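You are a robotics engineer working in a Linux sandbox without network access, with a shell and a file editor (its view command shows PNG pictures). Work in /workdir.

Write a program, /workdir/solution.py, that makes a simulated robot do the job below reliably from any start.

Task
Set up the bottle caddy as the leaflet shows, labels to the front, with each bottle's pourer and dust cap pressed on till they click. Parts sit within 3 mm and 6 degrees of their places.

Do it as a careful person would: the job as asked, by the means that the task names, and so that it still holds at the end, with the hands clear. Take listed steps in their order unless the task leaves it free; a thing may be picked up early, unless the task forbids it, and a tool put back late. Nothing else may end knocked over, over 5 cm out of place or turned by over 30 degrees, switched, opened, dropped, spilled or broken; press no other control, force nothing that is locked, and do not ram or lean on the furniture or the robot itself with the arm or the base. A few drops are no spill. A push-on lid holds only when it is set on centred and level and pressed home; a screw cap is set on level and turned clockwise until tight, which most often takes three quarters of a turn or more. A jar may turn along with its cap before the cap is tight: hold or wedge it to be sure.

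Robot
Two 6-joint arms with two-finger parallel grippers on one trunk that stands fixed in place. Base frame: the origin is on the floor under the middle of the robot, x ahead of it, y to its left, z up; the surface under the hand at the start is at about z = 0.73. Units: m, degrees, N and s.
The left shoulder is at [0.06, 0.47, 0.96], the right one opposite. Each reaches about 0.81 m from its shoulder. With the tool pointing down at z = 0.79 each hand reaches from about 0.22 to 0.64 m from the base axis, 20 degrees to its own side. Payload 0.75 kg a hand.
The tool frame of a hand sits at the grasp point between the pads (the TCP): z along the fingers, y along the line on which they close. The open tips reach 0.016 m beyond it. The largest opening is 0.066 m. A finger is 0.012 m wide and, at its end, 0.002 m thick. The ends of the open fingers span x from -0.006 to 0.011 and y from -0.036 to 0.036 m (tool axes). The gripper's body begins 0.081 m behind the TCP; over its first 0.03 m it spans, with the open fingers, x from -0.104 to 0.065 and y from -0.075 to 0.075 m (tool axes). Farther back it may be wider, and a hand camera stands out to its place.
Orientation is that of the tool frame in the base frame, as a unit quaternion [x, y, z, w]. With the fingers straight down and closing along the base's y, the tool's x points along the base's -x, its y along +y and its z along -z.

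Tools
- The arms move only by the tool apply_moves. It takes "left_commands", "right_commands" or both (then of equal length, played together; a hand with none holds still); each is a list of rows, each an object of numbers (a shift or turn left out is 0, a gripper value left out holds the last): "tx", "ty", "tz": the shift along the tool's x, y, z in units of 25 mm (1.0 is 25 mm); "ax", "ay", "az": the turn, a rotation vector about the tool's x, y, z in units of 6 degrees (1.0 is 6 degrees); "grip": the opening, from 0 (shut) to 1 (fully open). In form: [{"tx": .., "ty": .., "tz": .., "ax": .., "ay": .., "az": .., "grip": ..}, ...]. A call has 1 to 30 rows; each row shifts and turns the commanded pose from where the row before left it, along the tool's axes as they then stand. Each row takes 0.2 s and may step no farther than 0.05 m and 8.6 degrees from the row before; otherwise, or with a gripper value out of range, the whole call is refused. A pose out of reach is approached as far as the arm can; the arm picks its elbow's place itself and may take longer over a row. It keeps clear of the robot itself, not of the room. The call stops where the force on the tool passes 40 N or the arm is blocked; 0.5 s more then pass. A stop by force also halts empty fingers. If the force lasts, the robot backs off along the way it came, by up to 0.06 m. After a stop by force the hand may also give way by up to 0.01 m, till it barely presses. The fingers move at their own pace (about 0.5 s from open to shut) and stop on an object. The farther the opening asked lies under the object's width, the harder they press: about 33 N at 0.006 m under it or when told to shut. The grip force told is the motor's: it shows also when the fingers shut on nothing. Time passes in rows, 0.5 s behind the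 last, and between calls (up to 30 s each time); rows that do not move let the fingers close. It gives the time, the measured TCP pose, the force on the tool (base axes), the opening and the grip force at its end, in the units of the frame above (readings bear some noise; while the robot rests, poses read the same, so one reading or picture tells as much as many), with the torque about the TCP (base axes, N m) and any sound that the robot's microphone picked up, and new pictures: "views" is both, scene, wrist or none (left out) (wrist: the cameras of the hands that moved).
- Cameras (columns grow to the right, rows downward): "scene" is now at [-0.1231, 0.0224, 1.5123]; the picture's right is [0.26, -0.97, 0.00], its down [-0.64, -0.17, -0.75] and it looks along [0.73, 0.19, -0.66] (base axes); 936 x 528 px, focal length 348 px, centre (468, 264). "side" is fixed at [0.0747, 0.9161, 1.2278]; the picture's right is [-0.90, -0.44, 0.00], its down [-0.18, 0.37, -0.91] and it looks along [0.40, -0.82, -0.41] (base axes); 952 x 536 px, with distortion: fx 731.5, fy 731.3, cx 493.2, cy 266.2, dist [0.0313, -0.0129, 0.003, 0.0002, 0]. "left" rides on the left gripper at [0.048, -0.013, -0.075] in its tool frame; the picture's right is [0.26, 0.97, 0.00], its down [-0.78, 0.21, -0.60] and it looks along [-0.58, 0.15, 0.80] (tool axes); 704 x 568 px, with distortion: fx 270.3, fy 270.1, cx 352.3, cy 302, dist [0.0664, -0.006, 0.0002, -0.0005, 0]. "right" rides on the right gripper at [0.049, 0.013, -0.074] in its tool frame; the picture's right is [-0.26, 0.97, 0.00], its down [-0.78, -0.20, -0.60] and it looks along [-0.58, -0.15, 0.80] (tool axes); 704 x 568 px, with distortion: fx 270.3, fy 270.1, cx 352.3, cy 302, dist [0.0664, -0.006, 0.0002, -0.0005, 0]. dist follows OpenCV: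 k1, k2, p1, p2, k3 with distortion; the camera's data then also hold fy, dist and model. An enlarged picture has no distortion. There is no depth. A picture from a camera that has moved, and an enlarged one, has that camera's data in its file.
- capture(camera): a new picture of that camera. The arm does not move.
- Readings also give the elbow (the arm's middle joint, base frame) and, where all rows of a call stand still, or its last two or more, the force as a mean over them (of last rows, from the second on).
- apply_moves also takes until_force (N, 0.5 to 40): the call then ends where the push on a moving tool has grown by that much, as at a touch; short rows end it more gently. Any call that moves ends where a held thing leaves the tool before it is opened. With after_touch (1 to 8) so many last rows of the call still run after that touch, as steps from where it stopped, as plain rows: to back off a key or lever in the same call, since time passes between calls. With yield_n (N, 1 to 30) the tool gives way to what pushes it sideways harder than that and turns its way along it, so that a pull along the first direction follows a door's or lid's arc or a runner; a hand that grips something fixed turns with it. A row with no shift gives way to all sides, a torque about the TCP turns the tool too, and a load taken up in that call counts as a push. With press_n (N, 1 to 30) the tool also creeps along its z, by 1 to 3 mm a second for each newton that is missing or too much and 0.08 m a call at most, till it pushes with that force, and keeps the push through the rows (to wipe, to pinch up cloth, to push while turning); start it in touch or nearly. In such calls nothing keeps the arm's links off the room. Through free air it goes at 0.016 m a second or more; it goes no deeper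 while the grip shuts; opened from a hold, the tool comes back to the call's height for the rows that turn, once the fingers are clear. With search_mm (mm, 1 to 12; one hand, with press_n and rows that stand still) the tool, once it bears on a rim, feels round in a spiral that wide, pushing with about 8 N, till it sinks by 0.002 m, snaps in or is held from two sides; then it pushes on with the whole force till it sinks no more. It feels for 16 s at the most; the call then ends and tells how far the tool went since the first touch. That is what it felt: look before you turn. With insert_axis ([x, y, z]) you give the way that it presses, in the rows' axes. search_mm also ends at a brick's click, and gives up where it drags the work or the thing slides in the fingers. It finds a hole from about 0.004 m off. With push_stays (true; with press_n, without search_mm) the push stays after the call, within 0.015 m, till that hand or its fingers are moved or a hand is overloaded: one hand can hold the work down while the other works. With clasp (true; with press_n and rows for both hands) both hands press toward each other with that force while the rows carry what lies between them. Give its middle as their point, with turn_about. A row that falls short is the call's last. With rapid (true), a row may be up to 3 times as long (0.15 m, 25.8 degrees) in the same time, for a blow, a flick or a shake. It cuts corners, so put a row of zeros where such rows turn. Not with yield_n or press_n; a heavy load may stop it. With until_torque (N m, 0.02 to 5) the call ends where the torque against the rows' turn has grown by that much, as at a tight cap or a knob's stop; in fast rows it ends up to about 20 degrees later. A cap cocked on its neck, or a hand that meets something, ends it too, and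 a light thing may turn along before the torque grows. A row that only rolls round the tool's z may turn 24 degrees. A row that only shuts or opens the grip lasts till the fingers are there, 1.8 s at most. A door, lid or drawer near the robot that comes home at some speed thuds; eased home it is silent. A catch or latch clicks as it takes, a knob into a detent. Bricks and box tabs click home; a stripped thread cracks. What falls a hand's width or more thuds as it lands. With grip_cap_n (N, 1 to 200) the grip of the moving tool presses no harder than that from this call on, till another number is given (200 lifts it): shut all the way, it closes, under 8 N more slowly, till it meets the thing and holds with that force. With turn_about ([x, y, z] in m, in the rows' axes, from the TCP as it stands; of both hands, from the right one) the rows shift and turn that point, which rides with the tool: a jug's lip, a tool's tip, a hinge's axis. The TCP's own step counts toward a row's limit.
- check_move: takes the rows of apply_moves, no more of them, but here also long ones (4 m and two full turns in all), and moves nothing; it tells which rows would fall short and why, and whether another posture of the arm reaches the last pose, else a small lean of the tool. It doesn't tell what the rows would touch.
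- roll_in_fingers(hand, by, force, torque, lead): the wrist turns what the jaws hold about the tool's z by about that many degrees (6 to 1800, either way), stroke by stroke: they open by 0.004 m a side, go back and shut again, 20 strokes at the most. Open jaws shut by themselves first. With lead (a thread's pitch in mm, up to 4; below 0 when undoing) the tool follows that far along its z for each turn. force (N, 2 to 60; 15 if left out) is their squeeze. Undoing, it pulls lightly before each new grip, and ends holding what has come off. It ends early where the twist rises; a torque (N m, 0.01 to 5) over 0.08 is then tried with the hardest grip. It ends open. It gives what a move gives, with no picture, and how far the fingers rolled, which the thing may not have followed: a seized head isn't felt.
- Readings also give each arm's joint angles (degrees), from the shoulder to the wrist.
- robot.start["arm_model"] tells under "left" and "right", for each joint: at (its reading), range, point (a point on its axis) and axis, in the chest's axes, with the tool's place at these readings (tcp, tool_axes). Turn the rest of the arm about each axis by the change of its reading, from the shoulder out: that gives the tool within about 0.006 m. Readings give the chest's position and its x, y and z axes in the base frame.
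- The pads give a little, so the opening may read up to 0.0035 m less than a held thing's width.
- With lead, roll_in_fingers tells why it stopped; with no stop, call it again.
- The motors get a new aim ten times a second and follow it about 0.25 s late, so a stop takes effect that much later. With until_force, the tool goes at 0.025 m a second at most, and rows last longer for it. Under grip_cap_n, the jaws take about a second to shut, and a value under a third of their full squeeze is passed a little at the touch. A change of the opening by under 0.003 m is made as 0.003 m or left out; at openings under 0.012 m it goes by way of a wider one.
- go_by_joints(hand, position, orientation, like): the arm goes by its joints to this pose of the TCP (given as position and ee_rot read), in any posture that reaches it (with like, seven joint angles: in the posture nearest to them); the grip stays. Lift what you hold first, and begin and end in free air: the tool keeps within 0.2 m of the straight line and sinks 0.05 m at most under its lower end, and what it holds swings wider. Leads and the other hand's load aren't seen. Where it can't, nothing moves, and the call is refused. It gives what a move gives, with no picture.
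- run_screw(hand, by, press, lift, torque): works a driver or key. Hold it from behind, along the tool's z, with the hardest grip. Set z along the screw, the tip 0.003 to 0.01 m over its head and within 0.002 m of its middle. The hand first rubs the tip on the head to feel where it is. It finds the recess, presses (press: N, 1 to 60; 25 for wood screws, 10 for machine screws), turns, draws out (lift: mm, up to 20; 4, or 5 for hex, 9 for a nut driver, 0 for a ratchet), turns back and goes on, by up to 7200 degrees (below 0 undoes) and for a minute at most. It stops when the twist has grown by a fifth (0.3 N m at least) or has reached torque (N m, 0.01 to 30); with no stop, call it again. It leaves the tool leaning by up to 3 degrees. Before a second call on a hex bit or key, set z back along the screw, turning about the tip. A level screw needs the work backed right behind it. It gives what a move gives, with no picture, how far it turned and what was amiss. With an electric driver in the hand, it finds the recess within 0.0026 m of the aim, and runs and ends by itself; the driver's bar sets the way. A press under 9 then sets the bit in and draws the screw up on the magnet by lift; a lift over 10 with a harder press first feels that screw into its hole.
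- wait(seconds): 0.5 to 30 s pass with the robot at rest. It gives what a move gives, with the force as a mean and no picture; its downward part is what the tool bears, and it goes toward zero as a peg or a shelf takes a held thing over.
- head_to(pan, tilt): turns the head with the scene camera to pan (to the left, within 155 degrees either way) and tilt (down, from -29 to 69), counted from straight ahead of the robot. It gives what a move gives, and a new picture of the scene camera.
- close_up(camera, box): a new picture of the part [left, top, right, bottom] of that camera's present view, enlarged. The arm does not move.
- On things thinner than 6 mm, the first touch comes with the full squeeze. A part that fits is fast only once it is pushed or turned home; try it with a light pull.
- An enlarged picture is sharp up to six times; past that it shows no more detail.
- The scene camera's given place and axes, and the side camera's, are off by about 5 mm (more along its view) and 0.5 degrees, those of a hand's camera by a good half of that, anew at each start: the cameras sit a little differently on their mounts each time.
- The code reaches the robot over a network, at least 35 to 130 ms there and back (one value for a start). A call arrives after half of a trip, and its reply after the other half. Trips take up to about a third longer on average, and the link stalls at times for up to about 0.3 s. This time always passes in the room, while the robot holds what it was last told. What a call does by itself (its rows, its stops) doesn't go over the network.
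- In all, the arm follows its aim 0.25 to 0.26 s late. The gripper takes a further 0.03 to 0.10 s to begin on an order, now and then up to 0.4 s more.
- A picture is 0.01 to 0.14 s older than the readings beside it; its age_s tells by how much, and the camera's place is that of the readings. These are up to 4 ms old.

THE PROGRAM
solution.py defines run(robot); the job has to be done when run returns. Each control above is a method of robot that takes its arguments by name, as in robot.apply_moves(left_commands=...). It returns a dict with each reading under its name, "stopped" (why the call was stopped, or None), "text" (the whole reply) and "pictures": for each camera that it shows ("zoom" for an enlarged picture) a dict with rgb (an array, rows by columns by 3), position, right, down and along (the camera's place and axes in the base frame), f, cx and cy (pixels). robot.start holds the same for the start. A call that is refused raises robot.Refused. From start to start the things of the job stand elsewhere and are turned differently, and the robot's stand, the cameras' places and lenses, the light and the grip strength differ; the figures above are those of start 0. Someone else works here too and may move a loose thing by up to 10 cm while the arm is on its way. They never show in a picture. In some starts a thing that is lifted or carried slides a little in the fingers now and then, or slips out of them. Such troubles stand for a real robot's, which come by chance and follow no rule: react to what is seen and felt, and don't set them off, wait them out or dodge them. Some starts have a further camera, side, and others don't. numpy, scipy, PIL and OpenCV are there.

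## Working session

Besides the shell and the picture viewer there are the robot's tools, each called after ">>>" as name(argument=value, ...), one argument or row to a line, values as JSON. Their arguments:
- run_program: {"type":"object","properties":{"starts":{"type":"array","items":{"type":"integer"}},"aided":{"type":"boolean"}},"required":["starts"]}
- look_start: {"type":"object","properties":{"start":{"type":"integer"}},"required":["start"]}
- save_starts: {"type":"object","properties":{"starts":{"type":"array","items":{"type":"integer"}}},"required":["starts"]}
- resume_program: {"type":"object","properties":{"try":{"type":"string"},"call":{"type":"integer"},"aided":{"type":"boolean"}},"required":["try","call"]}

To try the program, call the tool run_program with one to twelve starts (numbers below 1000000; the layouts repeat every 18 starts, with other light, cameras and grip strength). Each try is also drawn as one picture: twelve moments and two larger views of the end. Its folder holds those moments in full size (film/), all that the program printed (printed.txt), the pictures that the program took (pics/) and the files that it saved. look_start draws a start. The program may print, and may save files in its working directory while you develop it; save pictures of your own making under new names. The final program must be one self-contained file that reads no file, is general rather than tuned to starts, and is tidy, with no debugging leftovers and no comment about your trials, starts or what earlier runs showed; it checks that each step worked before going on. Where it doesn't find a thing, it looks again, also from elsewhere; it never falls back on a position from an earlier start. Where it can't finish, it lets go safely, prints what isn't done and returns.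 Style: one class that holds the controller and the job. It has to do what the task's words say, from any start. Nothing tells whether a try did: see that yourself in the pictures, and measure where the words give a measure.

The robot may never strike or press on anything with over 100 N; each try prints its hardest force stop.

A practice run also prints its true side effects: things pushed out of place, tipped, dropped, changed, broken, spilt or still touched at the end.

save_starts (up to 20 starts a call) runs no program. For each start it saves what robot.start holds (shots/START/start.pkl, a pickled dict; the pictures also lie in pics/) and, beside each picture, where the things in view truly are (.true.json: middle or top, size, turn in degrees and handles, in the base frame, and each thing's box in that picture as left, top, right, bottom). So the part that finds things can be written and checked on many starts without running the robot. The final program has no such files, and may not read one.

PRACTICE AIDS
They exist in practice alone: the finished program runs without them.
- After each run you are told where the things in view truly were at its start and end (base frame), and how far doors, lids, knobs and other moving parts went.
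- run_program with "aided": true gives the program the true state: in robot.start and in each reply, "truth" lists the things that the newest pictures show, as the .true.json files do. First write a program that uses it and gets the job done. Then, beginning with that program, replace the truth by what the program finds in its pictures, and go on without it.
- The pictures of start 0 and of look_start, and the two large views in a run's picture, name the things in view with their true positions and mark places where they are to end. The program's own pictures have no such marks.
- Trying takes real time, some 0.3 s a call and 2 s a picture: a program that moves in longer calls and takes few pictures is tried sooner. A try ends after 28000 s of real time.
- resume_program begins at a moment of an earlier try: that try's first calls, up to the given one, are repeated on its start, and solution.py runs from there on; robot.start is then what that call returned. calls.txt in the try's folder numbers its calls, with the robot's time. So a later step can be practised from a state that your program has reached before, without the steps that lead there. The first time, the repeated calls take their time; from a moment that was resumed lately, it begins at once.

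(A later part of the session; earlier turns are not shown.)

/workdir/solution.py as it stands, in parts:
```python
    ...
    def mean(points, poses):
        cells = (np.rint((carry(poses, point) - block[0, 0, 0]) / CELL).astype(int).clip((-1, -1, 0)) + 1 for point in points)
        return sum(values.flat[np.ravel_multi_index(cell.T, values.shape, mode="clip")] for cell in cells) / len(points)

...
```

View /workdir/runs/027_start215/film.png

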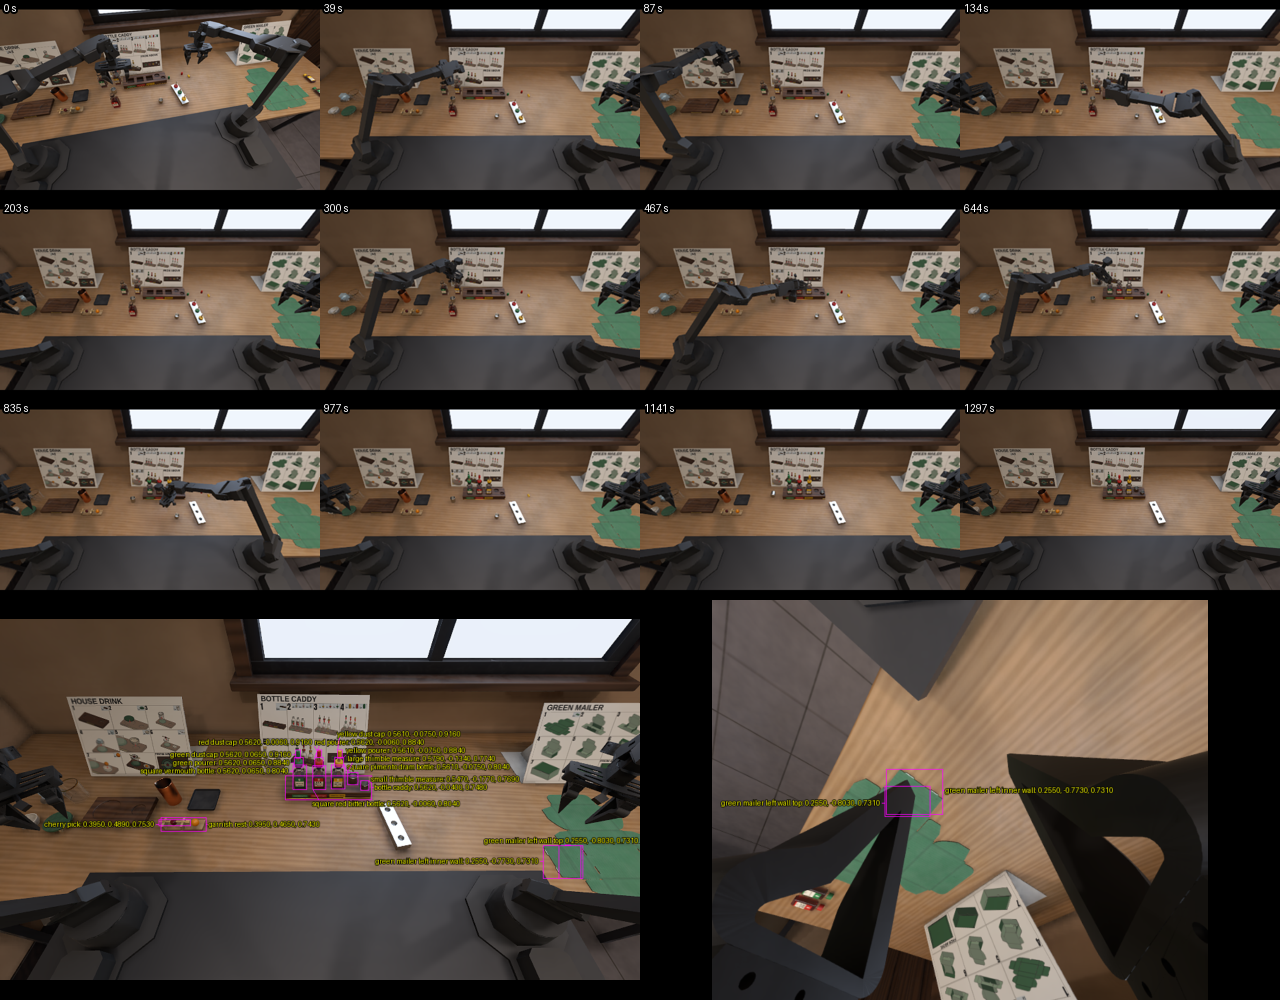

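>>> run_program(
  starts=[226,227,228,229,230,231,232,233,234,235,236,237],
)

```text
start 226: the program ran to its end; ended at 1192 s after 713 calls; force stops 0; side effects: none; picture: runs/028_start226/film.png
truly, at the start (base frame, m): bottle caddy middle [0.487, 0.022, 0.748], turned -92.0 degrees; square vermouth bottle middle [0.596, 0.395, 0.794], turned 53.0 degrees; square red bitter bottle middle [0.498, 0.245, 0.794], turned -105.0 degrees; square pimento dram bottle middle [0.574, 0.261, 0.794], turned -57.0 degrees; large thimble measure middle [0.343, 0.377, 0.75], turned 15.0 degrees; small thimble measure middle [0.506, 0.382, 0.745], turned 4.0 degrees; green pourer middle [0.493, -0.205, 0.774], turned -89.0 degrees; green dust cap middle [0.61, -0.166, 0.742], turned -123.0 degrees; red pourer middle [0.553, -0.205, 0.774], turned -89.0 degrees; red dust cap middle [0.378, -0.146, 0.737], turned 12.0 degrees; yellow pourer middle [0.433, -0.206, 0.774], turned -89.0 degrees; yellow dust cap middle [0.557, -0.267, 0.742], turned -84.0 degrees; pourer holder middle [0.493, -0.205, 0.742], turned -89.0 degrees
truly, at the end (base frame, m): bottle caddy middle [0.487, 0.022, 0.748], turned -92.0 degrees; square vermouth bottle middle [0.491, 0.127, 0.804], turned -91.0 degrees; square red bitter bottle middle [0.489, 0.057, 0.804], turned -93.0 degrees; square pimento dram bottle middle [0.485, -0.012, 0.804], turned -92.0 degrees; large thimble measure middle [0.499, -0.073, 0.774], turned -92.0 degrees; small thimble measure middle [0.467, -0.114, 0.769], turned -109.0 degrees; green pourer middle [0.491, 0.127, 0.884], turned -43.0 degrees; green dust cap middle [0.491, 0.127, 0.916], turned -57.0 degrees; red pourer middle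 [0.489, 0.057, 0.884], turned -111.0 degrees; red dust cap middle [0.489, 0.057, 0.916], turned -167.0 degrees; yellow pourer middle [0.485, -0.012, 0.884], turned -32.0 degrees; yellow dust cap middle [0.485, -0.012, 0.916], turned -99.0 degrees; green mailer left inner wall middle [0.255, -0.673, 0.731], turned to 0.0 degrees (shut 90.0, open 0.0); green mailer left wall top middle [0.255, -0.703, 0.731], turned to 0.0 degrees (shut 90.0, open 0.0); cherry pick middle [0.395, 0.589, 0.753], turned -90.0 degrees; green mailer left outer wall middle [0.255, -0.734, 0.731], turned to -0.0 degrees (shut 90.0, open 0.0)
truly, parts that move: green mailer left inner wall turns from 90 (shut) to 0 (open) degrees: 0 at the start, 0 to 0 on the way, 0 at the end; green mailer left wall top turns from 90 (shut) to 0 (open) degrees: 0 at the start, 0 to 0 on the way, 0 at the end; green mailer left outer wall turns from 90 (shut) to 0 (open) degrees: -0 at the start, -0 to -0 on the way, -0 at the end; green mailer left front ear turns from 90 (shut) to 0 (open) degrees: -0 at the start, -0 to -0 on the way, -0 at the end
The caddy is set up.

start 227: the program ran to its end; ended at 1266 s after 773 calls; force stops 0; side effects: none; picture: runs/028_start227/film.png
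truly, at the start (base frame, m): bottle caddy middle [0.57, 0.028, 0.748], turned -88.0 degrees; square vermouth bottle middle [0.56, 0.381, 0.794], turned -64.0 degrees; square red bitter bottle middle [0.47, 0.303, 0.794], turned -76.0 degrees; square pimento dram bottle middle [0.587, 0.263, 0.794], turned -67.0 degrees; large thimble measure middle [0.468, 0.127, 0.75], turned -91.0 degrees; small thimble measure middle [0.357, 0.185, 0.745], turned -22.0 degrees; green pourer middle [0.512, -0.201, 0.774], turned -90.0 degrees; green dust cap middle [0.698, -0.239, 0.742], turned -109.0 degrees; red pourer middle [0.572, -0.201, 0.774], turned -90.0 degrees; red dust cap middle [0.632, -0.237, 0.742], turned -56.0 degrees; yellow pourer middle [0.452, -0.201, 0.774], turned -90.0 degrees; yellow dust cap middle [0.486, -0.143, 0.742], turned -66.0 degrees; pourer holder middle [0.512, -0.201, 0.742], turned -90.0 degrees
truly, at the end (base frame, m): bottle caddy middle [0.57, 0.028, 0.748], turned -88.0 degrees; square vermouth bottle middle [0.566, 0.133, 0.804], turned -87.0 degrees; square red bitter bottle middle [0.569, 0.062, 0.804], turned -88.0 degrees; square pimento dram bottle middle [0.571, -0.008, 0.804], turned -88.0 degrees; large thimble measure middle [0.589, -0.066, 0.774], turned 135.0 degrees; small thimble measure middle [0.558, -0.109, 0.769], turned -68.0 degrees; green pourer middle [0.566, 0.133, 0.884], turned -32.0 degrees; green dust cap middle [0.566, 0.133, 0.916], turned -105.0 degrees; red pourer middle [0.569, 0.062, 0.884], turned 8.0 degrees; red dust cap middle [0.569, 0.062, 0.916], turned 56.0 degrees; yellow pourer middle [0.571, -0.008, 0.884], turned -4.0 degrees; yellow dust cap middle [0.571, -0.008, 0.916], turned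 9.0 degrees; green mailer left inner wall middle [0.305, -0.673, 0.731], turned to 0.0 degrees (shut 90.0, open 0.0); green mailer left wall top middle [0.305, -0.703, 0.731], turned to 0.0 degrees (shut 90.0, open 0.0); green mailer left front ear middle [0.22, -0.739, 0.731], turned to -0.0 degrees (shut 90.0, open 0.0); green mailer left outer wall middle [0.305, -0.734, 0.731], turned to -0.0 degrees (shut 90.0, open 0.0)
truly, parts that move: green mailer left inner wall turns from 90 (shut) to 0 (open) degrees: 0 at the start, 0 to 0 on the way, 0 at the end; green mailer left wall top turns from 90 (shut) to 0 (open) degrees: 0 at the start, 0 to 0 on the way, 0 at the end; green mailer left front ear turns from 90 (shut) to 0 (open) degrees: -0 at the start, -0 to -0 on the way, -0 at the end; green mailer left outer wall turns from 90 (shut) to 0 (open) degrees: -0 at the start, -0 to -0 on the way, -0 at the end
Trying again: the small measure isn't where it was.
The caddy is set up.

start 228: the program ran to its end; ended at 1163 s after 669 calls; force stops 0; side effects: none; picture: runs/028_start228/film.png
truly, at the start (base frame, m): bottle caddy middle [0.53, 0.036, 0.748], turned 77.0 degrees; square vermouth bottle middle [0.664, 0.379, 0.794], turned -19.0 degrees; square red bitter bottle middle [0.468, 0.319, 0.794], turned 37.0 degrees; square pimento dram bottle middle [0.558, 0.325, 0.794], turned -64.0 degrees; large thimble measure middle [0.398, 0.095, 0.75], turned -86.0 degrees; small thimble measure middle [0.305, 0.291, 0.745], turned -73.0 degrees; green pourer middle [0.458, -0.207, 0.774], turned -84.0 degrees; green dust cap middle [0.607, -0.215, 0.742], turned -82.0 degrees; red pourer middle [0.517, -0.201,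 0.774], turned -84.0 degrees; red dust cap middle [0.42, -0.277, 0.737], turned -61.0 degrees; yellow pourer middle [0.398, -0.213, 0.774], turned -84.0 degrees; yellow dust cap middle [0.576, -0.282, 0.737], turned -103.0 degrees; pourer holder middle [0.458, -0.207, 0.742], turned -84.0 degrees; kumquat middle [0.395, 0.52, 0.751], turned -90.0 degrees; leaflet middle [0.744, -0.042, 0.863], turned -89.0 degrees
truly, at the end (base frame, m): bottle caddy middle [0.531, 0.036, 0.748], turned 77.0 degrees; square vermouth bottle middle [0.507, -0.067, 0.804], turned 77.0 degrees; square red bitter bottle middle [0.524, 0.003, 0.804], turned 77.0 degrees; square pimento dram bottle middle [0.539, 0.07, 0.804], turned 76.0 degrees; large thimble measure middle [0.537, 0.133, 0.774], turned 100.0 degrees; small thimble measure middle [0.578, 0.166, 0.769], turned 64.0 degrees; green pourer middle [0.507, -0.067, 0.884], turned -102.0 degrees; green dust cap middle [0.507, -0.067, 0.916], turned -70.0 degrees; red pourer middle [0.524, 0.003, 0.884], turned -125.0 degrees; red dust cap middle [0.524, 0.003, 0.916], turned -164.0 degrees; yellow pourer middle [0.539, 0.07, 0.884], turned -25.0 degrees; yellow dust cap middle [0.539, 0.07, 0.916], turned -139.0 degrees; green mailer left inner wall middle [0.255, -0.673, 0.731], turned to 0.0 degrees (shut 90.0, open 0.0); green mailer left wall top middle [0.255, -0.703, 0.731], turned to 0.0 degrees (shut 90.0, open 0.0); cherry pick middle [0.395, 0.589, 0.753], turned -90.0 degrees; green mailer left outer wall middle [0.255, -0.734, 0.731], turned to -0.0 degrees (shut 90.0, open 0.0)
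truly, parts that move: green mailer left inner wall turns from 90 (shut) to 0 (open) degrees: 0 at the start, 0 to 0 on the way, 0 at the end; green mailer left wall top turns from 90 (shut) to 0 (open) degrees: 0 at the start, 0 to 0 on the way, 0 at the end; green mailer left outer wall turns from 90 (shut) to 0 (open) degrees: -0 at the start, -0 to -0 on the way, -0 at the end; green mailer left front ear turns from 90 (shut) to 0 (open) degrees: -0 at the start, -0 to -0 on the way, -0 at the end; green mailer left back ear turns from 90 (shut) to 0 (open) degrees: 0 at the start, 0 to 0 on the way, 0 at the end
The caddy is set up.

start 229: the program ran to its end; ended at 1093 s after 650 calls; force stops 0; side effects: none; picture: runs/028_start229/film.png
truly, at the start (base frame, m): bottle caddy middle [0.521, -0.064, 0.748], turned -94.0 degrees; square vermouth bottle middle [0.568, 0.313, 0.794], turned 177.0 degrees; square red bitter bottle middle [0.385, 0.192, 0.794], turned -115.0 degrees; square pimento dram bottle middle [0.501, 0.177, 0.794], turned -76.0 degrees; large thimble measure middle [0.412, 0.092, 0.75], turned -40.0 degrees; small thimble measure middle [0.609, -0.067, 0.745], turned 82.0 degrees; green pourer middle [0.486, -0.311, 0.774], turned -89.0 degrees; green dust cap middle [0.543, -0.363, 0.742], turned -62.0 degrees; red pourer middle [0.546, -0.31, 0.774], turned -89.0 degrees; red dust cap middle [0.331, -0.293, 0.742], turned -109.0 degrees; yellow pourer middle [0.426, -0.312, 0.774], turned -89.0 degrees; yellow dust cap middle [0.407, -0.251, 0.737], turned 46.0 degrees; pourer holder middle [0.486, -0.311, 0.742], turned -89.0 degrees
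truly, at the end (base frame, m): bottle caddy middle [0.521, -0.064, 0.748], turned -94.0 degrees; square vermouth bottle middle [0.529, 0.04, 0.804], turned -94.0 degrees; square red bitter bottle middle [0.524, -0.028, 0.804], turned -94.0 degrees; square pimento dram bottle middle [0.519, -0.098, 0.804], turned -93.0 degrees; large thimble measure middle [0.53, -0.159, 0.774], turned -16.0 degrees; small thimble measure middle [0.495, -0.198, 0.769], turned -117.0 degrees; green pourer middle [0.529, 0.04, 0.884], turned 28.0 degrees; green dust cap middle [0.529, 0.04, 0.916], turned -62.0 degrees; red pourer middle [0.524, -0.028, 0.884], turned -33.0 degrees; red dust cap middle [0.524, -0.028, 0.916], turned 85.0 degrees; yellow pourer middle [0.519, -0.098, 0.884], turned -127.0 degrees; yellow dust cap middle [0.519, -0.098, 0.916], turned 153.0 degrees; cherry pick middle [0.395, 0.489, 0.753], turned -90.0 degrees; green mailer left inner wall middle [0.255, -0.773, 0.731], turned to 0.0 degrees (shut 90.0, open 0.0); garnish rest middle [0.395, 0.465, 0.743], turned -90.0 degrees; green mailer left wall top middle [0.255, -0.803, 0.731], turned to 0.0 degrees (shut 90.0, open 0.0)
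truly, parts that move: green mailer left inner wall turns from 90 (shut) to 0 (open) degrees: 0 at the start, 0 to 0 on the way, 0 at the end; green mailer left wall top turns from 90 (shut) to 0 (open) degrees: 0 at the start, 0 to 0 on the way, 0 at the end; green mailer left outer wall turns from 90 (shut) to 0 (open) degrees: -0 at the start, -0 to -0 on the way, -0 at the end; green mailer left front ear turns from 90 (shut) to 0 (open) degrees: -0 at the start, -0 to -0 on the way, -0 at the end
The caddy is set up.

start 230: the program ran to its end; ended at 1117 s after 668 calls; force stops 0; side effects: none; picture: runs/028_start230/film.png
truly, at the start (base frame, m): bottle caddy middle [0.557, -0.004, 0.748], turned -107.0 degrees; square vermouth bottle middle [0.662, 0.327, 0.794], turned -64.0 degrees; square red bitter bottle middle [0.49, 0.235, 0.794], turned -72.0 degrees; square pimento dram bottle middle [0.606, 0.238, 0.794], turned -118.0 degrees; large thimble measure middle [0.303, 0.266, 0.75], turned 67.0 degrees; small thimble measure middle [0.35, -0.043, 0.745], turned 100.0 degrees; green pourer middle [0.55, -0.255, 0.774], turned -92.0 degrees; green dust cap middle [0.651, -0.344, 0.737], turned -139.0 degrees; red pourer middle [0.61, -0.257, 0.774], turned -92.0 degrees; red dust cap middle [0.39, -0.308, 0.742], turned -62.0 degrees; yellow pourer middle [0.49, -0.253, 0.774], turned -92.0 degrees; yellow dust cap middle [0.45, -0.325, 0.737], turned 54.0 degrees; pourer holder middle [0.55, -0.255, 0.742], turned -92.0 degrees
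truly, at the end (base frame, m): bottle caddy middle [0.557, -0.004, 0.748], turned -107.0 degrees; square vermouth bottle middle [0.588, 0.097, 0.804], turned -106.0 degrees; square red bitter bottle middle [0.568, 0.029, 0.804], turned -107.0 degrees; square pimento dram bottle middle [0.547, -0.037, 0.804], turned -106.0 degrees; large thimble measure middle [0.546, -0.1, 0.774], turned -37.0 degrees; small thimble measure middle [0.504, -0.131, 0.769], turned 74.0 degrees; green pourer middle [0.588, 0.097, 0.884], turned -8.0 degrees; green dust cap middle [0.588, 0.097, 0.916], turned -173.0 degrees; red pourer middle [0.568, 0.029, 0.884], turned -123.0 degrees; red dust cap middle [0.568, 0.029, 0.916], turned 91.0 degrees; yellow pourer middle [0.547, -0.037, 0.884], turned 147.0 degrees; yellow dust cap middle [0.547, -0.037, 0.916], turned 171.0 degrees; green mailer left inner wall middle [0.305, -0.723, 0.731], turned to 0.0 degrees (shut 90.0, open 0.0); green mailer left wall top middle [0.305, -0.753, 0.731], turned to 0.0 degrees (shut 90.0, open 0.0); green mailer left front ear middle [0.22, -0.789, 0.731], turned to -0.0 degrees (shut 90.0, open 0.0); cherry pick middle [0.445, 0.539, 0.753], turned -90.0 degrees
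truly, parts that move: green mailer left inner wall turns from 90 (shut) to 0 (open) degrees: 0 at the start, 0 to 0 on the way, 0 at the end; green mailer left wall top turns from 90 (shut) to 0 (open) degrees: 0 at the start, 0 to 0 on the way, 0 at the end; green mailer left outer wall turns from 90 (shut) to 0 (open) degrees: -0 at the start, -0 to -0 on the way, -0 at the end; green mailer left front ear turns from 90 (shut) to 0 (open) degrees: -0 at the start, -0 to -0 on the way, -0 at the end
The caddy is set up.

start 231: the program ran to its end; ended at 1427 s after 930 calls; force stops 0; side effects: none; picture: runs/028_start231/film.png
truly, at the start (base frame, m): bottle caddy middle [0.57, 0.019, 0.748], turned -92.0 degrees; square vermouth bottle middle [0.459, 0.338, 0.794], turned 88.0 degrees; square red bitter bottle middle [0.454, 0.179, 0.794], turned -44.0 degrees; square pimento dram bottle middle [0.558, 0.232, 0.794], turned 7.0 degrees; large thimble measure middle [0.42, 0.031, 0.75], turned -24.0 degrees; small thimble measure middle [0.443, -0.03, 0.745], turned -40.0 degrees; green pourer middle [0.474, -0.202, 0.774], turned -87.0 degrees; green dust cap middle [0.612, -0.286, 0.742], turned -59.0 degrees; red pourer middle [0.534, -0.199, 0.774], turned -87.0 degrees; red dust cap middle [0.334, -0.205, 0.742], turned -114.0 degrees; yellow pourer middle [0.414, -0.205, 0.774], turned -87.0 degrees; yellow dust cap middle [0.616, -0.248, 0.742], turned -60.0 degrees; pourer holder middle [0.474, -0.202, 0.742], turned -87.0 degrees
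truly, at the end (base frame, m): bottle caddy middle [0.57, 0.019, 0.748], turned -92.0 degrees; square vermouth bottle middle [0.574, 0.123, 0.804], turned -93.0 degrees; square red bitter bottle middle [0.571, 0.054, 0.804], turned -91.0 degrees; square pimento dram bottle middle [0.568, -0.016, 0.804], turned -93.0 degrees; large thimble measure middle [0.583, -0.077, 0.774], turned -62.0 degrees; small thimble measure middle [0.55, -0.117, 0.769], turned -58.0 degrees; green pourer middle [0.574, 0.123, 0.884], turned -35.0 degrees; green dust cap middle [0.574, 0.123, 0.916], turned -25.0 degrees; red pourer middle [0.571, 0.054, 0.884], turned 6.0 degrees; red dust cap middle [0.571, 0.054, 0.916], turned -54.0 degrees; yellow pourer middle [0.568, -0.016, 0.884], turned 140.0 degrees; yellow dust cap middle [0.568, -0.016, 0.916], turned -78.0 degrees; green mailer left inner wall middle [0.255, -0.673, 0.731], turned to 0.0 degrees (shut 90.0, open 0.0); green mailer left wall top middle [0.255, -0.703, 0.731], turned to 0.0 degrees (shut 90.0, open 0.0); cherry pick middle [0.395, 0.589, 0.753], turned -90.0 degrees; green mailer left outer wall middle [0.255, -0.734, 0.731], turned to -0.0 degrees (shut 90.0, open 0.0)
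truly, parts that move: green mailer left inner wall turns from 90 (shut) to 0 (open) degrees: 0 at the start, 0 to 0 on the way, 0 at the end; green mailer left wall top turns from 90 (shut) to 0 (open) degrees: 0 at the start, 0 to 0 on the way, 0 at the end; green mailer left outer wall turns from 90 (shut) to 0 (open) degrees: -0 at the start, -0 to -0 on the way, -0 at the end; green mailer left front ear turns from 90 (shut) to 0 (open) degrees: -0 at the start, -0 to -0 on the way, -0 at the end; green mailer left lid wing turns from 90 (shut) to 0 (open) degrees: 0 at the start, 0 to 0 on the way, 0 at the end
Trying again: the green bottle doesn't enter its seat.
The caddy is set up.

start 232: the program ran to its end; ended at 1245 s after 754 calls; force stops 0; side effects: none; picture: runs/028_start232/film.png
truly, at the start (base frame, m): bottle caddy middle [0.535, 0.023, 0.748], turned -89.0 degrees; square vermouth bottle middle [0.568, 0.377, 0.794], turned -24.0 degrees; square red bitter bottle middle [0.409, 0.211, 0.794], turned 41.0 degrees; square pimento dram bottle middle [0.482, 0.223, 0.794], turned -89.0 degrees; large thimble measure middle [0.414, 0.036, 0.75], turned -157.0 degrees; small thimble measure middle [0.559, 0.23, 0.745], turned 66.0 degrees; green pourer middle [0.533, -0.188, 0.774], turned -94.0 degrees; green dust cap middle [0.67, -0.214, 0.742], turned -69.0 degrees; red pourer middle [0.593, -0.192, 0.774], turned -94.0 degrees; red dust cap middle [0.409, -0.238, 0.737], turned -96.0 degrees; yellow pourer middle [0.473, -0.183, 0.774], turned -94.0 degrees; yellow dust cap middle [0.405, -0.177, 0.742], turned -67.0 degrees; pourer holder middle [0.533, -0.188, 0.742], turned -94.0 degrees
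truly, at the end (base frame, m): bottle caddy middle [0.535, 0.023, 0.748], turned -89.0 degrees; square vermouth bottle middle [0.532, 0.129, 0.804], turned -89.0 degrees; square red bitter bottle middle [0.535, 0.058, 0.804], turned -88.0 degrees; square pimento dram bottle middle [0.536, -0.013, 0.804], turned -89.0 degrees; large thimble measure middle [0.554, -0.073, 0.774], turned -166.0 degrees; small thimble measure middle [0.523, -0.115, 0.769], turned 40.0 degrees; green pourer middle [0.532, 0.129, 0.884], turned -37.0 degrees; green dust cap middle [0.532, 0.129, 0.916], turned 78.0 degrees; red pourer middle [0.535, 0.058, 0.884], turned -87.0 degrees; red dust cap middle [0.535, 0.058, 0.916], turned -166.0 degrees; yellow pourer middle [0.536, -0.013, 0.884], turned -32.0 degrees; yellow dust cap middle [0.536, -0.013, 0.916], turned 8.0 degrees; green mailer left inner wall middle [0.255, -0.673, 0.731], turned to 0.0 degrees (shut 90.0, open 0.0); green mailer left wall top middle [0.255, -0.703, 0.731], turned to 0.0 degrees (shut 90.0, open 0.0); cherry pick middle [0.395, 0.589, 0.753], turned -90.0 degrees; green mailer left outer wall middle [0.255, -0.734, 0.731], turned to -0.0 degrees (shut 90.0, open 0.0)
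truly, parts that move: green mailer left inner wall turns from 90 (shut) to 0 (open) degrees: 0 at the start, 0 to 0 on the way, 0 at the end; green mailer left wall top turns from 90 (shut) to 0 (open) degrees: 0 at the start, 0 to 0 on the way, 0 at the end; green mailer left outer wall turns from 90 (shut) to 0 (open) degrees: -0 at the start, -0 to -0 on the way, -0 at the end; green mailer left front ear turns from 90 (shut) to 0 (open) degrees: -0 at the start, -0 to -0 on the way, -0 at the end; green mailer left back ear turns from 90 (shut) to 0 (open) degrees: 0 at the start, 0 to 0 on the way, 0 at the end
Trying again: the right arm stopped: stopped in row 8 (right hand): the held thing left the tool; the commanded pose is now the measured one.
The caddy is set up.

start 233: the program ran to its end; ended at 1182 s after 733 calls; force stops 0; side effects: none; picture: runs/028_start233/film.png
truly, at the start (base frame, m): bottle caddy middle [0.562, -0.04, 0.748], turned -90.0 degrees; square vermouth bottle middle [0.573, 0.261, 0.794], turned -89.0 degrees; square red bitter bottle middle [0.379, 0.172, 0.794], turned -89.0 degrees; square pimento dram bottle middle [0.579, 0.16, 0.794], turned -91.0 degrees; large thimble measure middle [0.499, 0.19, 0.75], turned 117.0 degrees; small thimble measure middle [0.355, -0.122, 0.745], turned -116.0 degrees; green pourer middle [0.388, -0.263, 0.774], turned -78.0 degrees; green dust cap middle [0.56, -0.227, 0.742], turned -118.0 degrees; red pourer middle [0.447, -0.25, 0.774], turned -78.0 degrees; red dust cap middle [0.583, -0.339, 0.742], turned -68.0 degrees; yellow pourer middle [0.33, -0.275, 0.774], turned -78.0 degrees; yellow dust cap middle [0.549, -0.385, 0.737], turned 8.0 degrees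; pourer holder middle [0.388, -0.263, 0.742], turned -78.0 degrees; leaflet middle [0.748, 0.015, 0.863], turned -91.0 degrees
truly, at the end (base frame, m): bottle caddy middle [0.562, -0.04, 0.748], turned -90.0 degrees; square vermouth bottle middle [0.561, 0.066, 0.804], turned -90.0 degrees; square red bitter bottle middle [0.561, -0.005, 0.804], turned -90.0 degrees; square pimento dram bottle middle [0.562, -0.075, 0.804], turned -88.0 degrees; large thimble measure middle [0.579, -0.135, 0.774], turned 7.0 degrees; small thimble measure middle [0.547, -0.176, 0.769], turned -138.0 degrees; green pourer middle [0.561, 0.066, 0.884], turned -72.0 degrees; green dust cap middle [0.561, 0.066, 0.916], turned -167.0 degrees; red pourer middle [0.561, -0.005, 0.884], turned 23.0 degrees; red dust cap middle [0.561, -0.005, 0.916], turned -104.0 degrees; yellow pourer middle [0.562, -0.075, 0.884], turned -7.0 degrees; yellow dust cap middle [0.562, -0.075, 0.916], turned -89.0 degrees; cherry pick middle [0.395, 0.489, 0.753], turned -90.0 degrees; green mailer left inner wall middle [0.255, -0.773, 0.731], turned to 0.0 degrees (shut 90.0, open 0.0); garnish rest middle [0.395, 0.465, 0.743], turned -90.0 degrees; green mailer left wall top middle [0.255, -0.803, 0.731], turned to 0.0 degrees (shut 90.0, open 0.0)
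truly, parts that move: green mailer left inner wall turns from 90 (shut) to 0 (open) degrees: 0 at the start, 0 to 0 on the way, 0 at the end; green mailer left wall top turns from 90 (shut) to 0 (open) degrees: 0 at the start, 0 to 0 on the way, 0 at the end; green mailer left outer wall turns from 90 (shut) to 0 (open) degrees: -0 at the start, -0 to -0 on the way, -0 at the end; green mailer left front ear turns from 90 (shut) to 0 (open) degrees: -0 at the start, -0 to -0 on the way, -0 at the end
The caddy is set up.

start 234: the program ran to its end; ended at 1136 s after 698 calls; force stops 0; side effects: none; picture: runs/028_start234/film.png
truly, at the start (base frame, m): bottle caddy middle [0.448, 0.142, 0.748], turned 60.0 degrees; square vermouth bottle middle [0.602, 0.471, 0.794], turned -88.0 degrees; square red bitter bottle middle [0.444, 0.417, 0.794], turned -142.0 degrees; square pimento dram bottle middle [0.557, 0.353, 0.794], turned -61.0 degrees; large thimble measure middle [0.349, 0.409, 0.75], turned 94.0 degrees; small thimble measure middle [0.613, 0.151, 0.745], turned -15.0 degrees; green pourer middle [0.544, -0.088, 0.774], turned -94.0 degrees; green dust cap middle [0.644, -0.192, 0.742], turned -79.0 degrees; red pourer middle [0.604, -0.092, 0.774], turned -94.0 degrees; red dust cap middle [0.405, -0.064, 0.737], turned 116.0 degrees; yellow pourer middle [0.484, -0.084, 0.774], turned -94.0 degrees; yellow dust cap middle [0.422, -0.188, 0.742], turned -112.0 degrees; pourer holder middle [0.544, -0.088, 0.742], turned -94.0 degrees; kumquat middle [0.395, 0.62, 0.751], turned -90.0 degrees; black spill tray middle [0.51, 0.625, 0.736], turned -90.0 degrees; leaflet middle [0.776, 0.107, 0.863], turned -88.0 degrees
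truly, at the end (base frame, m): bottle caddy middle [0.448, 0.142, 0.748], turned 60.0 degrees; square vermouth bottle middle [0.395, 0.051, 0.804], turned 58.0 degrees; square red bitter bottle middle [0.43, 0.111, 0.804], turned 60.0 degrees; square pimento dram bottle middle [0.466, 0.171, 0.804], turned 60.0 degrees; large thimble measure middle [0.483, 0.232, 0.774], turned 163.0 degrees; small thimble measure middle [0.532, 0.252, 0.769], turned -65.0 degrees; green pourer middle [0.395, 0.051, 0.884], turned -64.0 degrees; green dust cap middle [0.395, 0.051, 0.916], turned -50.0 degrees; red pourer middle [0.43, 0.111, 0.884], turned -46.0 degrees; red dust cap middle [0.43, 0.111, 0.916], turned -138.0 degrees; yellow pourer middle [0.466, 0.171, 0.884], turned -32.0 degrees; yellow dust cap middle [0.466, 0.171, 0.916], turned -77.0 degrees; green mailer left wall top middle [0.255, -0.603, 0.731], turned to 0.0 degrees (shut 90.0, open 0.0); green mailer left inner wall middle [0.255, -0.573, 0.731], turned to 0.0 degrees (shut 90.0, open 0.0); green mailer left outer wall middle [0.255, -0.634, 0.731], turned to -0.0 degrees (shut 90.0, open 0.0); green mailer left front ear middle [0.17, -0.639, 0.731], turned to -0.0 degrees (shut 90.0, open 0.0)
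truly, parts that move: green mailer left wall top turns from 90 (shut) to 0 (open) degrees: 0 at the start, 0 to 0 on the way, 0 at the end; green mailer left inner wall turns from 90 (shut) to 0 (open) degrees: 0 at the start, 0 to 0 on the way, 0 at the end; green mailer left outer wall turns from 90 (shut) to 0 (open) degrees: -0 at the start, -0 to -0 on the way, -0 at the end; green mailer left back ear turns from 90 (shut) to 0 (open) degrees: 0 at the start, 0 to 0 on the way, 0 at the end; green mailer left front ear turns from 90 (shut) to 0 (open) degrees: -0 at the start, -0 to -0 on the way, -0 at the end; green mailer left lid wing turns from 90 (shut) to 0 (open) degrees: 0 at the start, 0 to 0 on the way, 0 at the end
The caddy is set up.

start 235: the program ran to its end; ended at 1274 s after 771 calls; force stops 0; side effects: none; picture: runs/028_start235/film.png
truly, at the start (base frame, m): bottle caddy middle [0.521, 0.017, 0.748], turned -60.0 degrees; square vermouth bottle middle [0.65, 0.317, 0.794], turned -90.0 degrees; square red bitter bottle middle [0.429, 0.23, 0.794], turned -112.0 degrees; square pimento dram bottle middle [0.564, 0.28, 0.794], turned -71.0 degrees; large thimble measure middle [0.274, 0.051, 0.75], turned 93.0 degrees; small thimble measure middle [0.497, 0.359, 0.745], turned -121.0 degrees; green pourer middle [0.494, -0.194, 0.774], turned -89.0 degrees; green dust cap middle [0.63, -0.22, 0.742], turned -113.0 degrees; red pourer middle [0.554, -0.193, 0.774], turned -89.0 degrees; red dust cap middle [0.348, -0.252, 0.742], turned -117.0 degrees; yellow pourer middle [0.434, -0.195, 0.774], turned -89.0 degrees; yellow dust cap middle [0.584, -0.3, 0.742], turned -117.0 degrees; pourer holder middle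 [0.494, -0.194, 0.742], turned -89.0 degrees
truly, at the end (base frame, m): bottle caddy middle [0.521, 0.017, 0.748], turned -60.0 degrees; square vermouth bottle middle [0.469, 0.108, 0.804], turned -61.0 degrees; square red bitter bottle middle [0.503, 0.048, 0.804], turned -59.0 degrees; square pimento dram bottle middle [0.539, -0.013, 0.804], turned -60.0 degrees; large thimble measure middle [0.582, -0.057, 0.774], turned 31.0 degrees; small thimble measure middle [0.575, -0.109, 0.769], turned 171.0 degrees; green pourer middle [0.469, 0.108, 0.884], turned -47.0 degrees; green dust cap middle [0.469, 0.108, 0.916], turned -81.0 degrees; red pourer middle [0.503, 0.048, 0.884], turned -105.0 degrees; red dust cap middle [0.503, 0.048, 0.916], turned 122.0 degrees; yellow pourer middle [0.539, -0.013, 0.884], turned 148.0 degrees; yellow dust cap middle [0.539, -0.013, 0.916], turned -44.0 degrees; green mailer left inner wall middle [0.255, -0.673, 0.731], turned to 0.0 degrees (shut 90.0, open 0.0); green mailer left wall top middle [0.255, -0.703, 0.731], turned to 0.0 degrees (shut 90.0, open 0.0); green mailer left outer wall middle [0.255, -0.734, 0.731], turned to -0.0 degrees (shut 90.0, open 0.0); cherry pick middle [0.395, 0.589, 0.753], turned -90.0 degrees
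truly, parts that move: green mailer left inner wall turns from 90 (shut) to 0 (open) degrees: 0 at the start, 0 to 0 on the way, 0 at the end; green mailer left wall top turns from 90 (shut) to 0 (open) degrees: 0 at the start, 0 to 0 on the way, 0 at the end; green mailer left outer wall turns from 90 (shut) to 0 (open) degrees: -0 at the start, -0 to -0 on the way, -0 at the end; green mailer left front ear turns from 90 (shut) to 0 (open) degrees: -0 at the start, -0 to -0 on the way, -0 at the end; green mailer left lid wing turns from 90 (shut) to 0 (open) degrees: 0 at the start, 0 to 0 on the way, 0 at the end
Trying again: the red bottle sticks above its seat.
Trying again: the red bottle sticks above its seat.
The caddy is set up.

start 236: the program ran to its end; ended at 1088 s after 645 calls; force stops 0; side effects: none; picture: runs/028_start236/film.png
truly, at the start (base frame, m): bottle caddy middle [0.549, -0.054, 0.748], turned -68.0 degrees; square vermouth bottle middle [0.587, 0.252, 0.794], turned -117.0 degrees; square red bitter bottle middle [0.486, 0.176, 0.794], turned 99.0 degrees; square pimento dram bottle middle [0.565, 0.17, 0.794], turned -118.0 degrees; large thimble measure middle [0.656, 0.255, 0.75], turned -115.0 degrees; small thimble measure middle [0.289, 0.092, 0.745], turned -111.0 degrees; green pourer middle [0.53, -0.275, 0.774], turned -93.0 degrees; green dust cap middle [0.731, -0.325, 0.742], turned -70.0 degrees; red pourer middle [0.59, -0.278, 0.774], turned -93.0 degrees; red dust cap middle [0.429, -0.362, 0.737], turned -92.0 degrees; yellow pourer middle [0.47, -0.271, 0.774], turned -93.0 degrees; yellow dust cap middle [0.498, -0.341, 0.742], turned -96.0 degrees; pourer holder middle [0.53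, -0.275, 0.742], turned -93.0 degrees; kumquat middle [0.445, 0.42, 0.751], turned -90.0 degrees
truly, at the end (base frame, m): bottle caddy middle [0.549, -0.054, 0.748], turned -68.0 degrees; square vermouth bottle middle [0.51, 0.042, 0.804], turned -68.0 degrees; square red bitter bottle middle [0.537, -0.021, 0.804], turned -68.0 degrees; square pimento dram bottle middle [0.562, -0.088, 0.804], turned -68.0 degrees; large thimble measure middle [0.6, -0.137, 0.774], turned 121.0 degrees; small thimble measure middle [0.586, -0.187, 0.769], turned -159.0 degrees; green pourer middle [0.51, 0.042, 0.884], turned -8.0 degrees; green dust cap middle [0.51, 0.042, 0.916], turned -51.0 degrees; red pourer middle [0.537, -0.021, 0.884], turned -112.0 degrees; red dust cap middle [0.537, -0.021, 0.916], turned 173.0 degrees; yellow pourer middle [0.562, -0.088, 0.884], turned -131.0 degrees; yellow dust cap middle [0.562, -0.088, 0.916], turned -130.0 degrees; green mailer left inner wall middle [0.305, -0.773, 0.731], turned to 0.0 degrees (shut 90.0, open 0.0); cherry pick middle [0.445, 0.489, 0.753], turned -90.0 degrees; green mailer left wall top middle [0.305, -0.803, 0.731], turned to 0.0 degrees (shut 90.0, open 0.0); garnish rest middle [0.445, 0.465, 0.743], turned -90.0 degrees
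truly, parts that move: green mailer left inner wall turns from 90 (shut) to 0 (open) degrees: 0 at the start, 0 to 0 on the way, 0 at the end; green mailer left wall top turns from 90 (shut) to 0 (open) degrees: 0 at the start, 0 to 0 on the way, 0 at the end; green mailer left front ear turns from 90 (shut) to 0 (open) degrees: -0 at the start, -0 to -0 on the way, -0 at the end; green mailer left outer wall turns from 90 (shut) to 0 (open) degrees: -0 at the start, -0 to -0 on the way, -0 at the end
The caddy is set up.

start 237: the program ran to its end; ended at 1191 s after 720 calls; force stops 0; side effects: none; picture: runs/028_start237/film.png
truly, at the start (base frame, m): bottle caddy middle [0.513, 0.041, 0.748], turned -94.0 degrees; square vermouth bottle middle [0.51, 0.39, 0.794], turned -129.0 degrees; square red bitter bottle middle [0.49, 0.291, 0.794], turned -96.0 degrees; square pimento dram bottle middle [0.58, 0.307, 0.794], turned -112.0 degrees; large thimble measure middle [0.339, 0.146, 0.75], turned 175.0 degrees; small thimble measure middle [0.391, -0.05, 0.745], turned -131.0 degrees; green pourer middle [0.483, -0.166, 0.774], turned -88.0 degrees; green dust cap middle [0.63, -0.219, 0.737], turned -169.0 degrees; red pourer middle [0.543, -0.164, 0.774], turned -88.0 degrees; red dust cap middle [0.354, -0.214, 0.742], turned -107.0 degrees; yellow pourer middle [0.423, -0.169, 0.774], turned -88.0 degrees; yellow dust cap middle [0.469, -0.251, 0.737], turned 106.0 degrees; pourer holder middle [0.483, -0.166, 0.742], turned -88.0 degrees
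truly, at the end (base frame, m): bottle caddy middle [0.513, 0.041, 0.748], turned -94.0 degrees; square vermouth bottle middle [0.52, 0.145, 0.804], turned -94.0 degrees; square red bitter bottle middle [0.515, 0.077, 0.804], turned -93.0 degrees; square pimento dram bottle middle [0.511, 0.006, 0.804], turned -94.0 degrees; large thimble measure middle [0.523, -0.055, 0.774], turned -179.0 degrees; small thimble measure middle [0.488, -0.094, 0.769], turned -134.0 degrees; green pourer middle [0.52, 0.145, 0.884], turned -11.0 degrees; green dust cap middle [0.52, 0.145, 0.916], turned -145.0 degrees; red pourer middle [0.515, 0.077, 0.884], turned -6.0 degrees; red dust cap middle [0.515, 0.077, 0.916], turned -60.0 degrees; yellow pourer middle [0.511, 0.006, 0.884], turned 149.0 degrees; yellow dust cap middle [0.511, 0.006, 0.916], turned 18.0 degrees; green mailer left inner wall middle [0.255, -0.673, 0.731], turned to 0.0 degrees (shut 90.0, open 0.0); green mailer left wall top middle [0.255, -0.703, 0.731], turned to 0.0 degrees (shut 90.0, open 0.0); cherry pick middle [0.395, 0.589, 0.753], turned -90.0 degrees; green mailer left outer wall middle [0.255, -0.734, 0.731], turned to -0.0 degrees (shut 90.0, open 0.0)
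truly, parts that move: green mailer left inner wall turns from 90 (shut) to 0 (open) degrees: 0 at the start, 0 to 0 on the way, 0 at the end; green mailer left wall top turns from 90 (shut) to 0 (open) degrees: 0 at the start, 0 to 0 on the way, 0 at the end; green mailer left outer wall turns from 90 (shut) to 0 (open) degrees: -0 at the start, -0 to -0 on the way, -0 at the end; green mailer left front ear turns from 90 (shut) to 0 (open) degrees: -0 at the start, -0 to -0 on the way, -0 at the end
Trying again: the yellow cap isn't where it was.
The caddy is set up.
```

```bash
cd /workdir && cat > /tmp/chk028.py <<'EOF'
import numpy as np
# caddy(x,y,deg), green(x,y,deg), red, yellow, large(x,y), small(x,y)
D={
226:[(487,22,-92),(491,127,-91),(489,57,-93),(485,-12,-92),(499,-73),(467,-114)],
227:[(570,28,-88),(566,133,-87),(569,62,-88),(571,-8,-88),(589,-66),(558,-109)],
228:[(531,36,77),(507,-67,77),(524,3,77),(539,70,76),(537,133),(578,166)],
229:[(521,-64,-94),(529,40,-94),(524,-28,-94),(519,-98,-93),(530,-159),(495,-198)],
230:[(557,-4,-107),(588,97,-106),(568,29,-107),(547,-37,-106),(546,-100),(504,-131)],
231:[(570,19,-92),(574,123,-93),(571,54,-91),(568,-16,-93),(583,-77),(550,-117)],
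232:[(535,23,-89),(532,129,-89),(535,58,-88),(536,-13,-89),(554,-73),(523,-115)],
233:[(562,-40,-90),(561,66,-90),(561,-5,-90),(562,-75,-88),(579,-135),(547,-176)],
234:[(448,142,60),(395,51,58),(430,111,60),(466,171,60),(483,232),(532,252)],
235:[(521,17,-60),(469,108,-61),(503,48,-59),(539,-13,-60),(582,-57),(575,-109)],
236:[(549,-54,-68),(510,42,-68),(537,-21,-68),(562,-88,-68),(600,-137),(586,-187)],
237:[(513,41,-94),(520,145,-94),(515,77,-93),(511,6,-94),(523,-55),(488,-94)]}
P=np.array([(-104,0),(-34,0),(36,0),(96,16),(138,-16)],float)
L=[]
for s,r in D.items():
    c=np.array(r[0][:2],float);a=np.radians(r[0][2]);R=np.array([[np.cos(a),np.sin(a)],[-np.sin(a),np.cos(a)]])
    loc=np.array([R@(np.array(p[:2])-c) for p in r[1:]]);L.append(loc)
    print(s,np.round(np.linalg.norm(loc-P,axis=1),1),[p[2]-r[0][2] for p in r[1:4]])
L=np.array(L);print('mean',L.mean(0).round(1).tolist());print('max off',np.linalg.norm(L-P,axis=2).max().round(1))
EOF
./py /tmp/chk028.py; for s in 231 232 235; do echo == $s; grep -n -i -E "left the tool|thud|click" runs/028_start$s/calls.txt | cut -c1-200 | head -20; done; head -5 runs/028_start232/calls.txt | cut -c1-250; md5sum solution.py; grep -n -E "open\(|pickle|np\.load|imread|imwrite|truth" solution.py | head
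```

```text
226 [1.1 1.3 2.1 1.6 1.6] [1, -1, 0]
227 [1.1 0.2 0.3 1.4 1.7] [1, 0, 0]
228 [1.8 0.7 1.1 0.1 0.9] [0, 0, -1]
229 [0.8 2.2 2.  1.9 2.6] [0, 0, 1]
230 [1.7 1.2 1.5 1.8 2.7] [1, 0, 1]
231 [0.4 1.  1.2 0.6 1.6] [-1, 1, -1]
232 [2.3 1.2 0.4 1.4 1.6] [0, 1, 0]
233 [2.2 1.4 1.  1.4 2.2] [0, 0, 2]
234 [1.4 1.8 2.2 1.4 1.9] [-2, 0, 0]
235 [0.9 1.8 1.2 1.4 1.9] [-1, 1, 0]
236 [0.4 1.6 0.8 0.2 1. ] [0, 0, 0]
237 [0.4 2.1 1.  1.1 1.7] [0, 1, 0]
mean [[-105.0, -0.0], [-35.1, 0.2], [35.0, -0.2], [95.2, 16.2], [136.7, -15.7]]
max off 2.7
== 231
== 232
== 235
1 2.6 s go_by_joints
2 4.9 s go_by_joints
3 6.0 s head_to
4 6.1 s close_up
5 6.2 s close_up
6fdc990f689cdc723d2ca2b93bbf3ffb  solution.py
```

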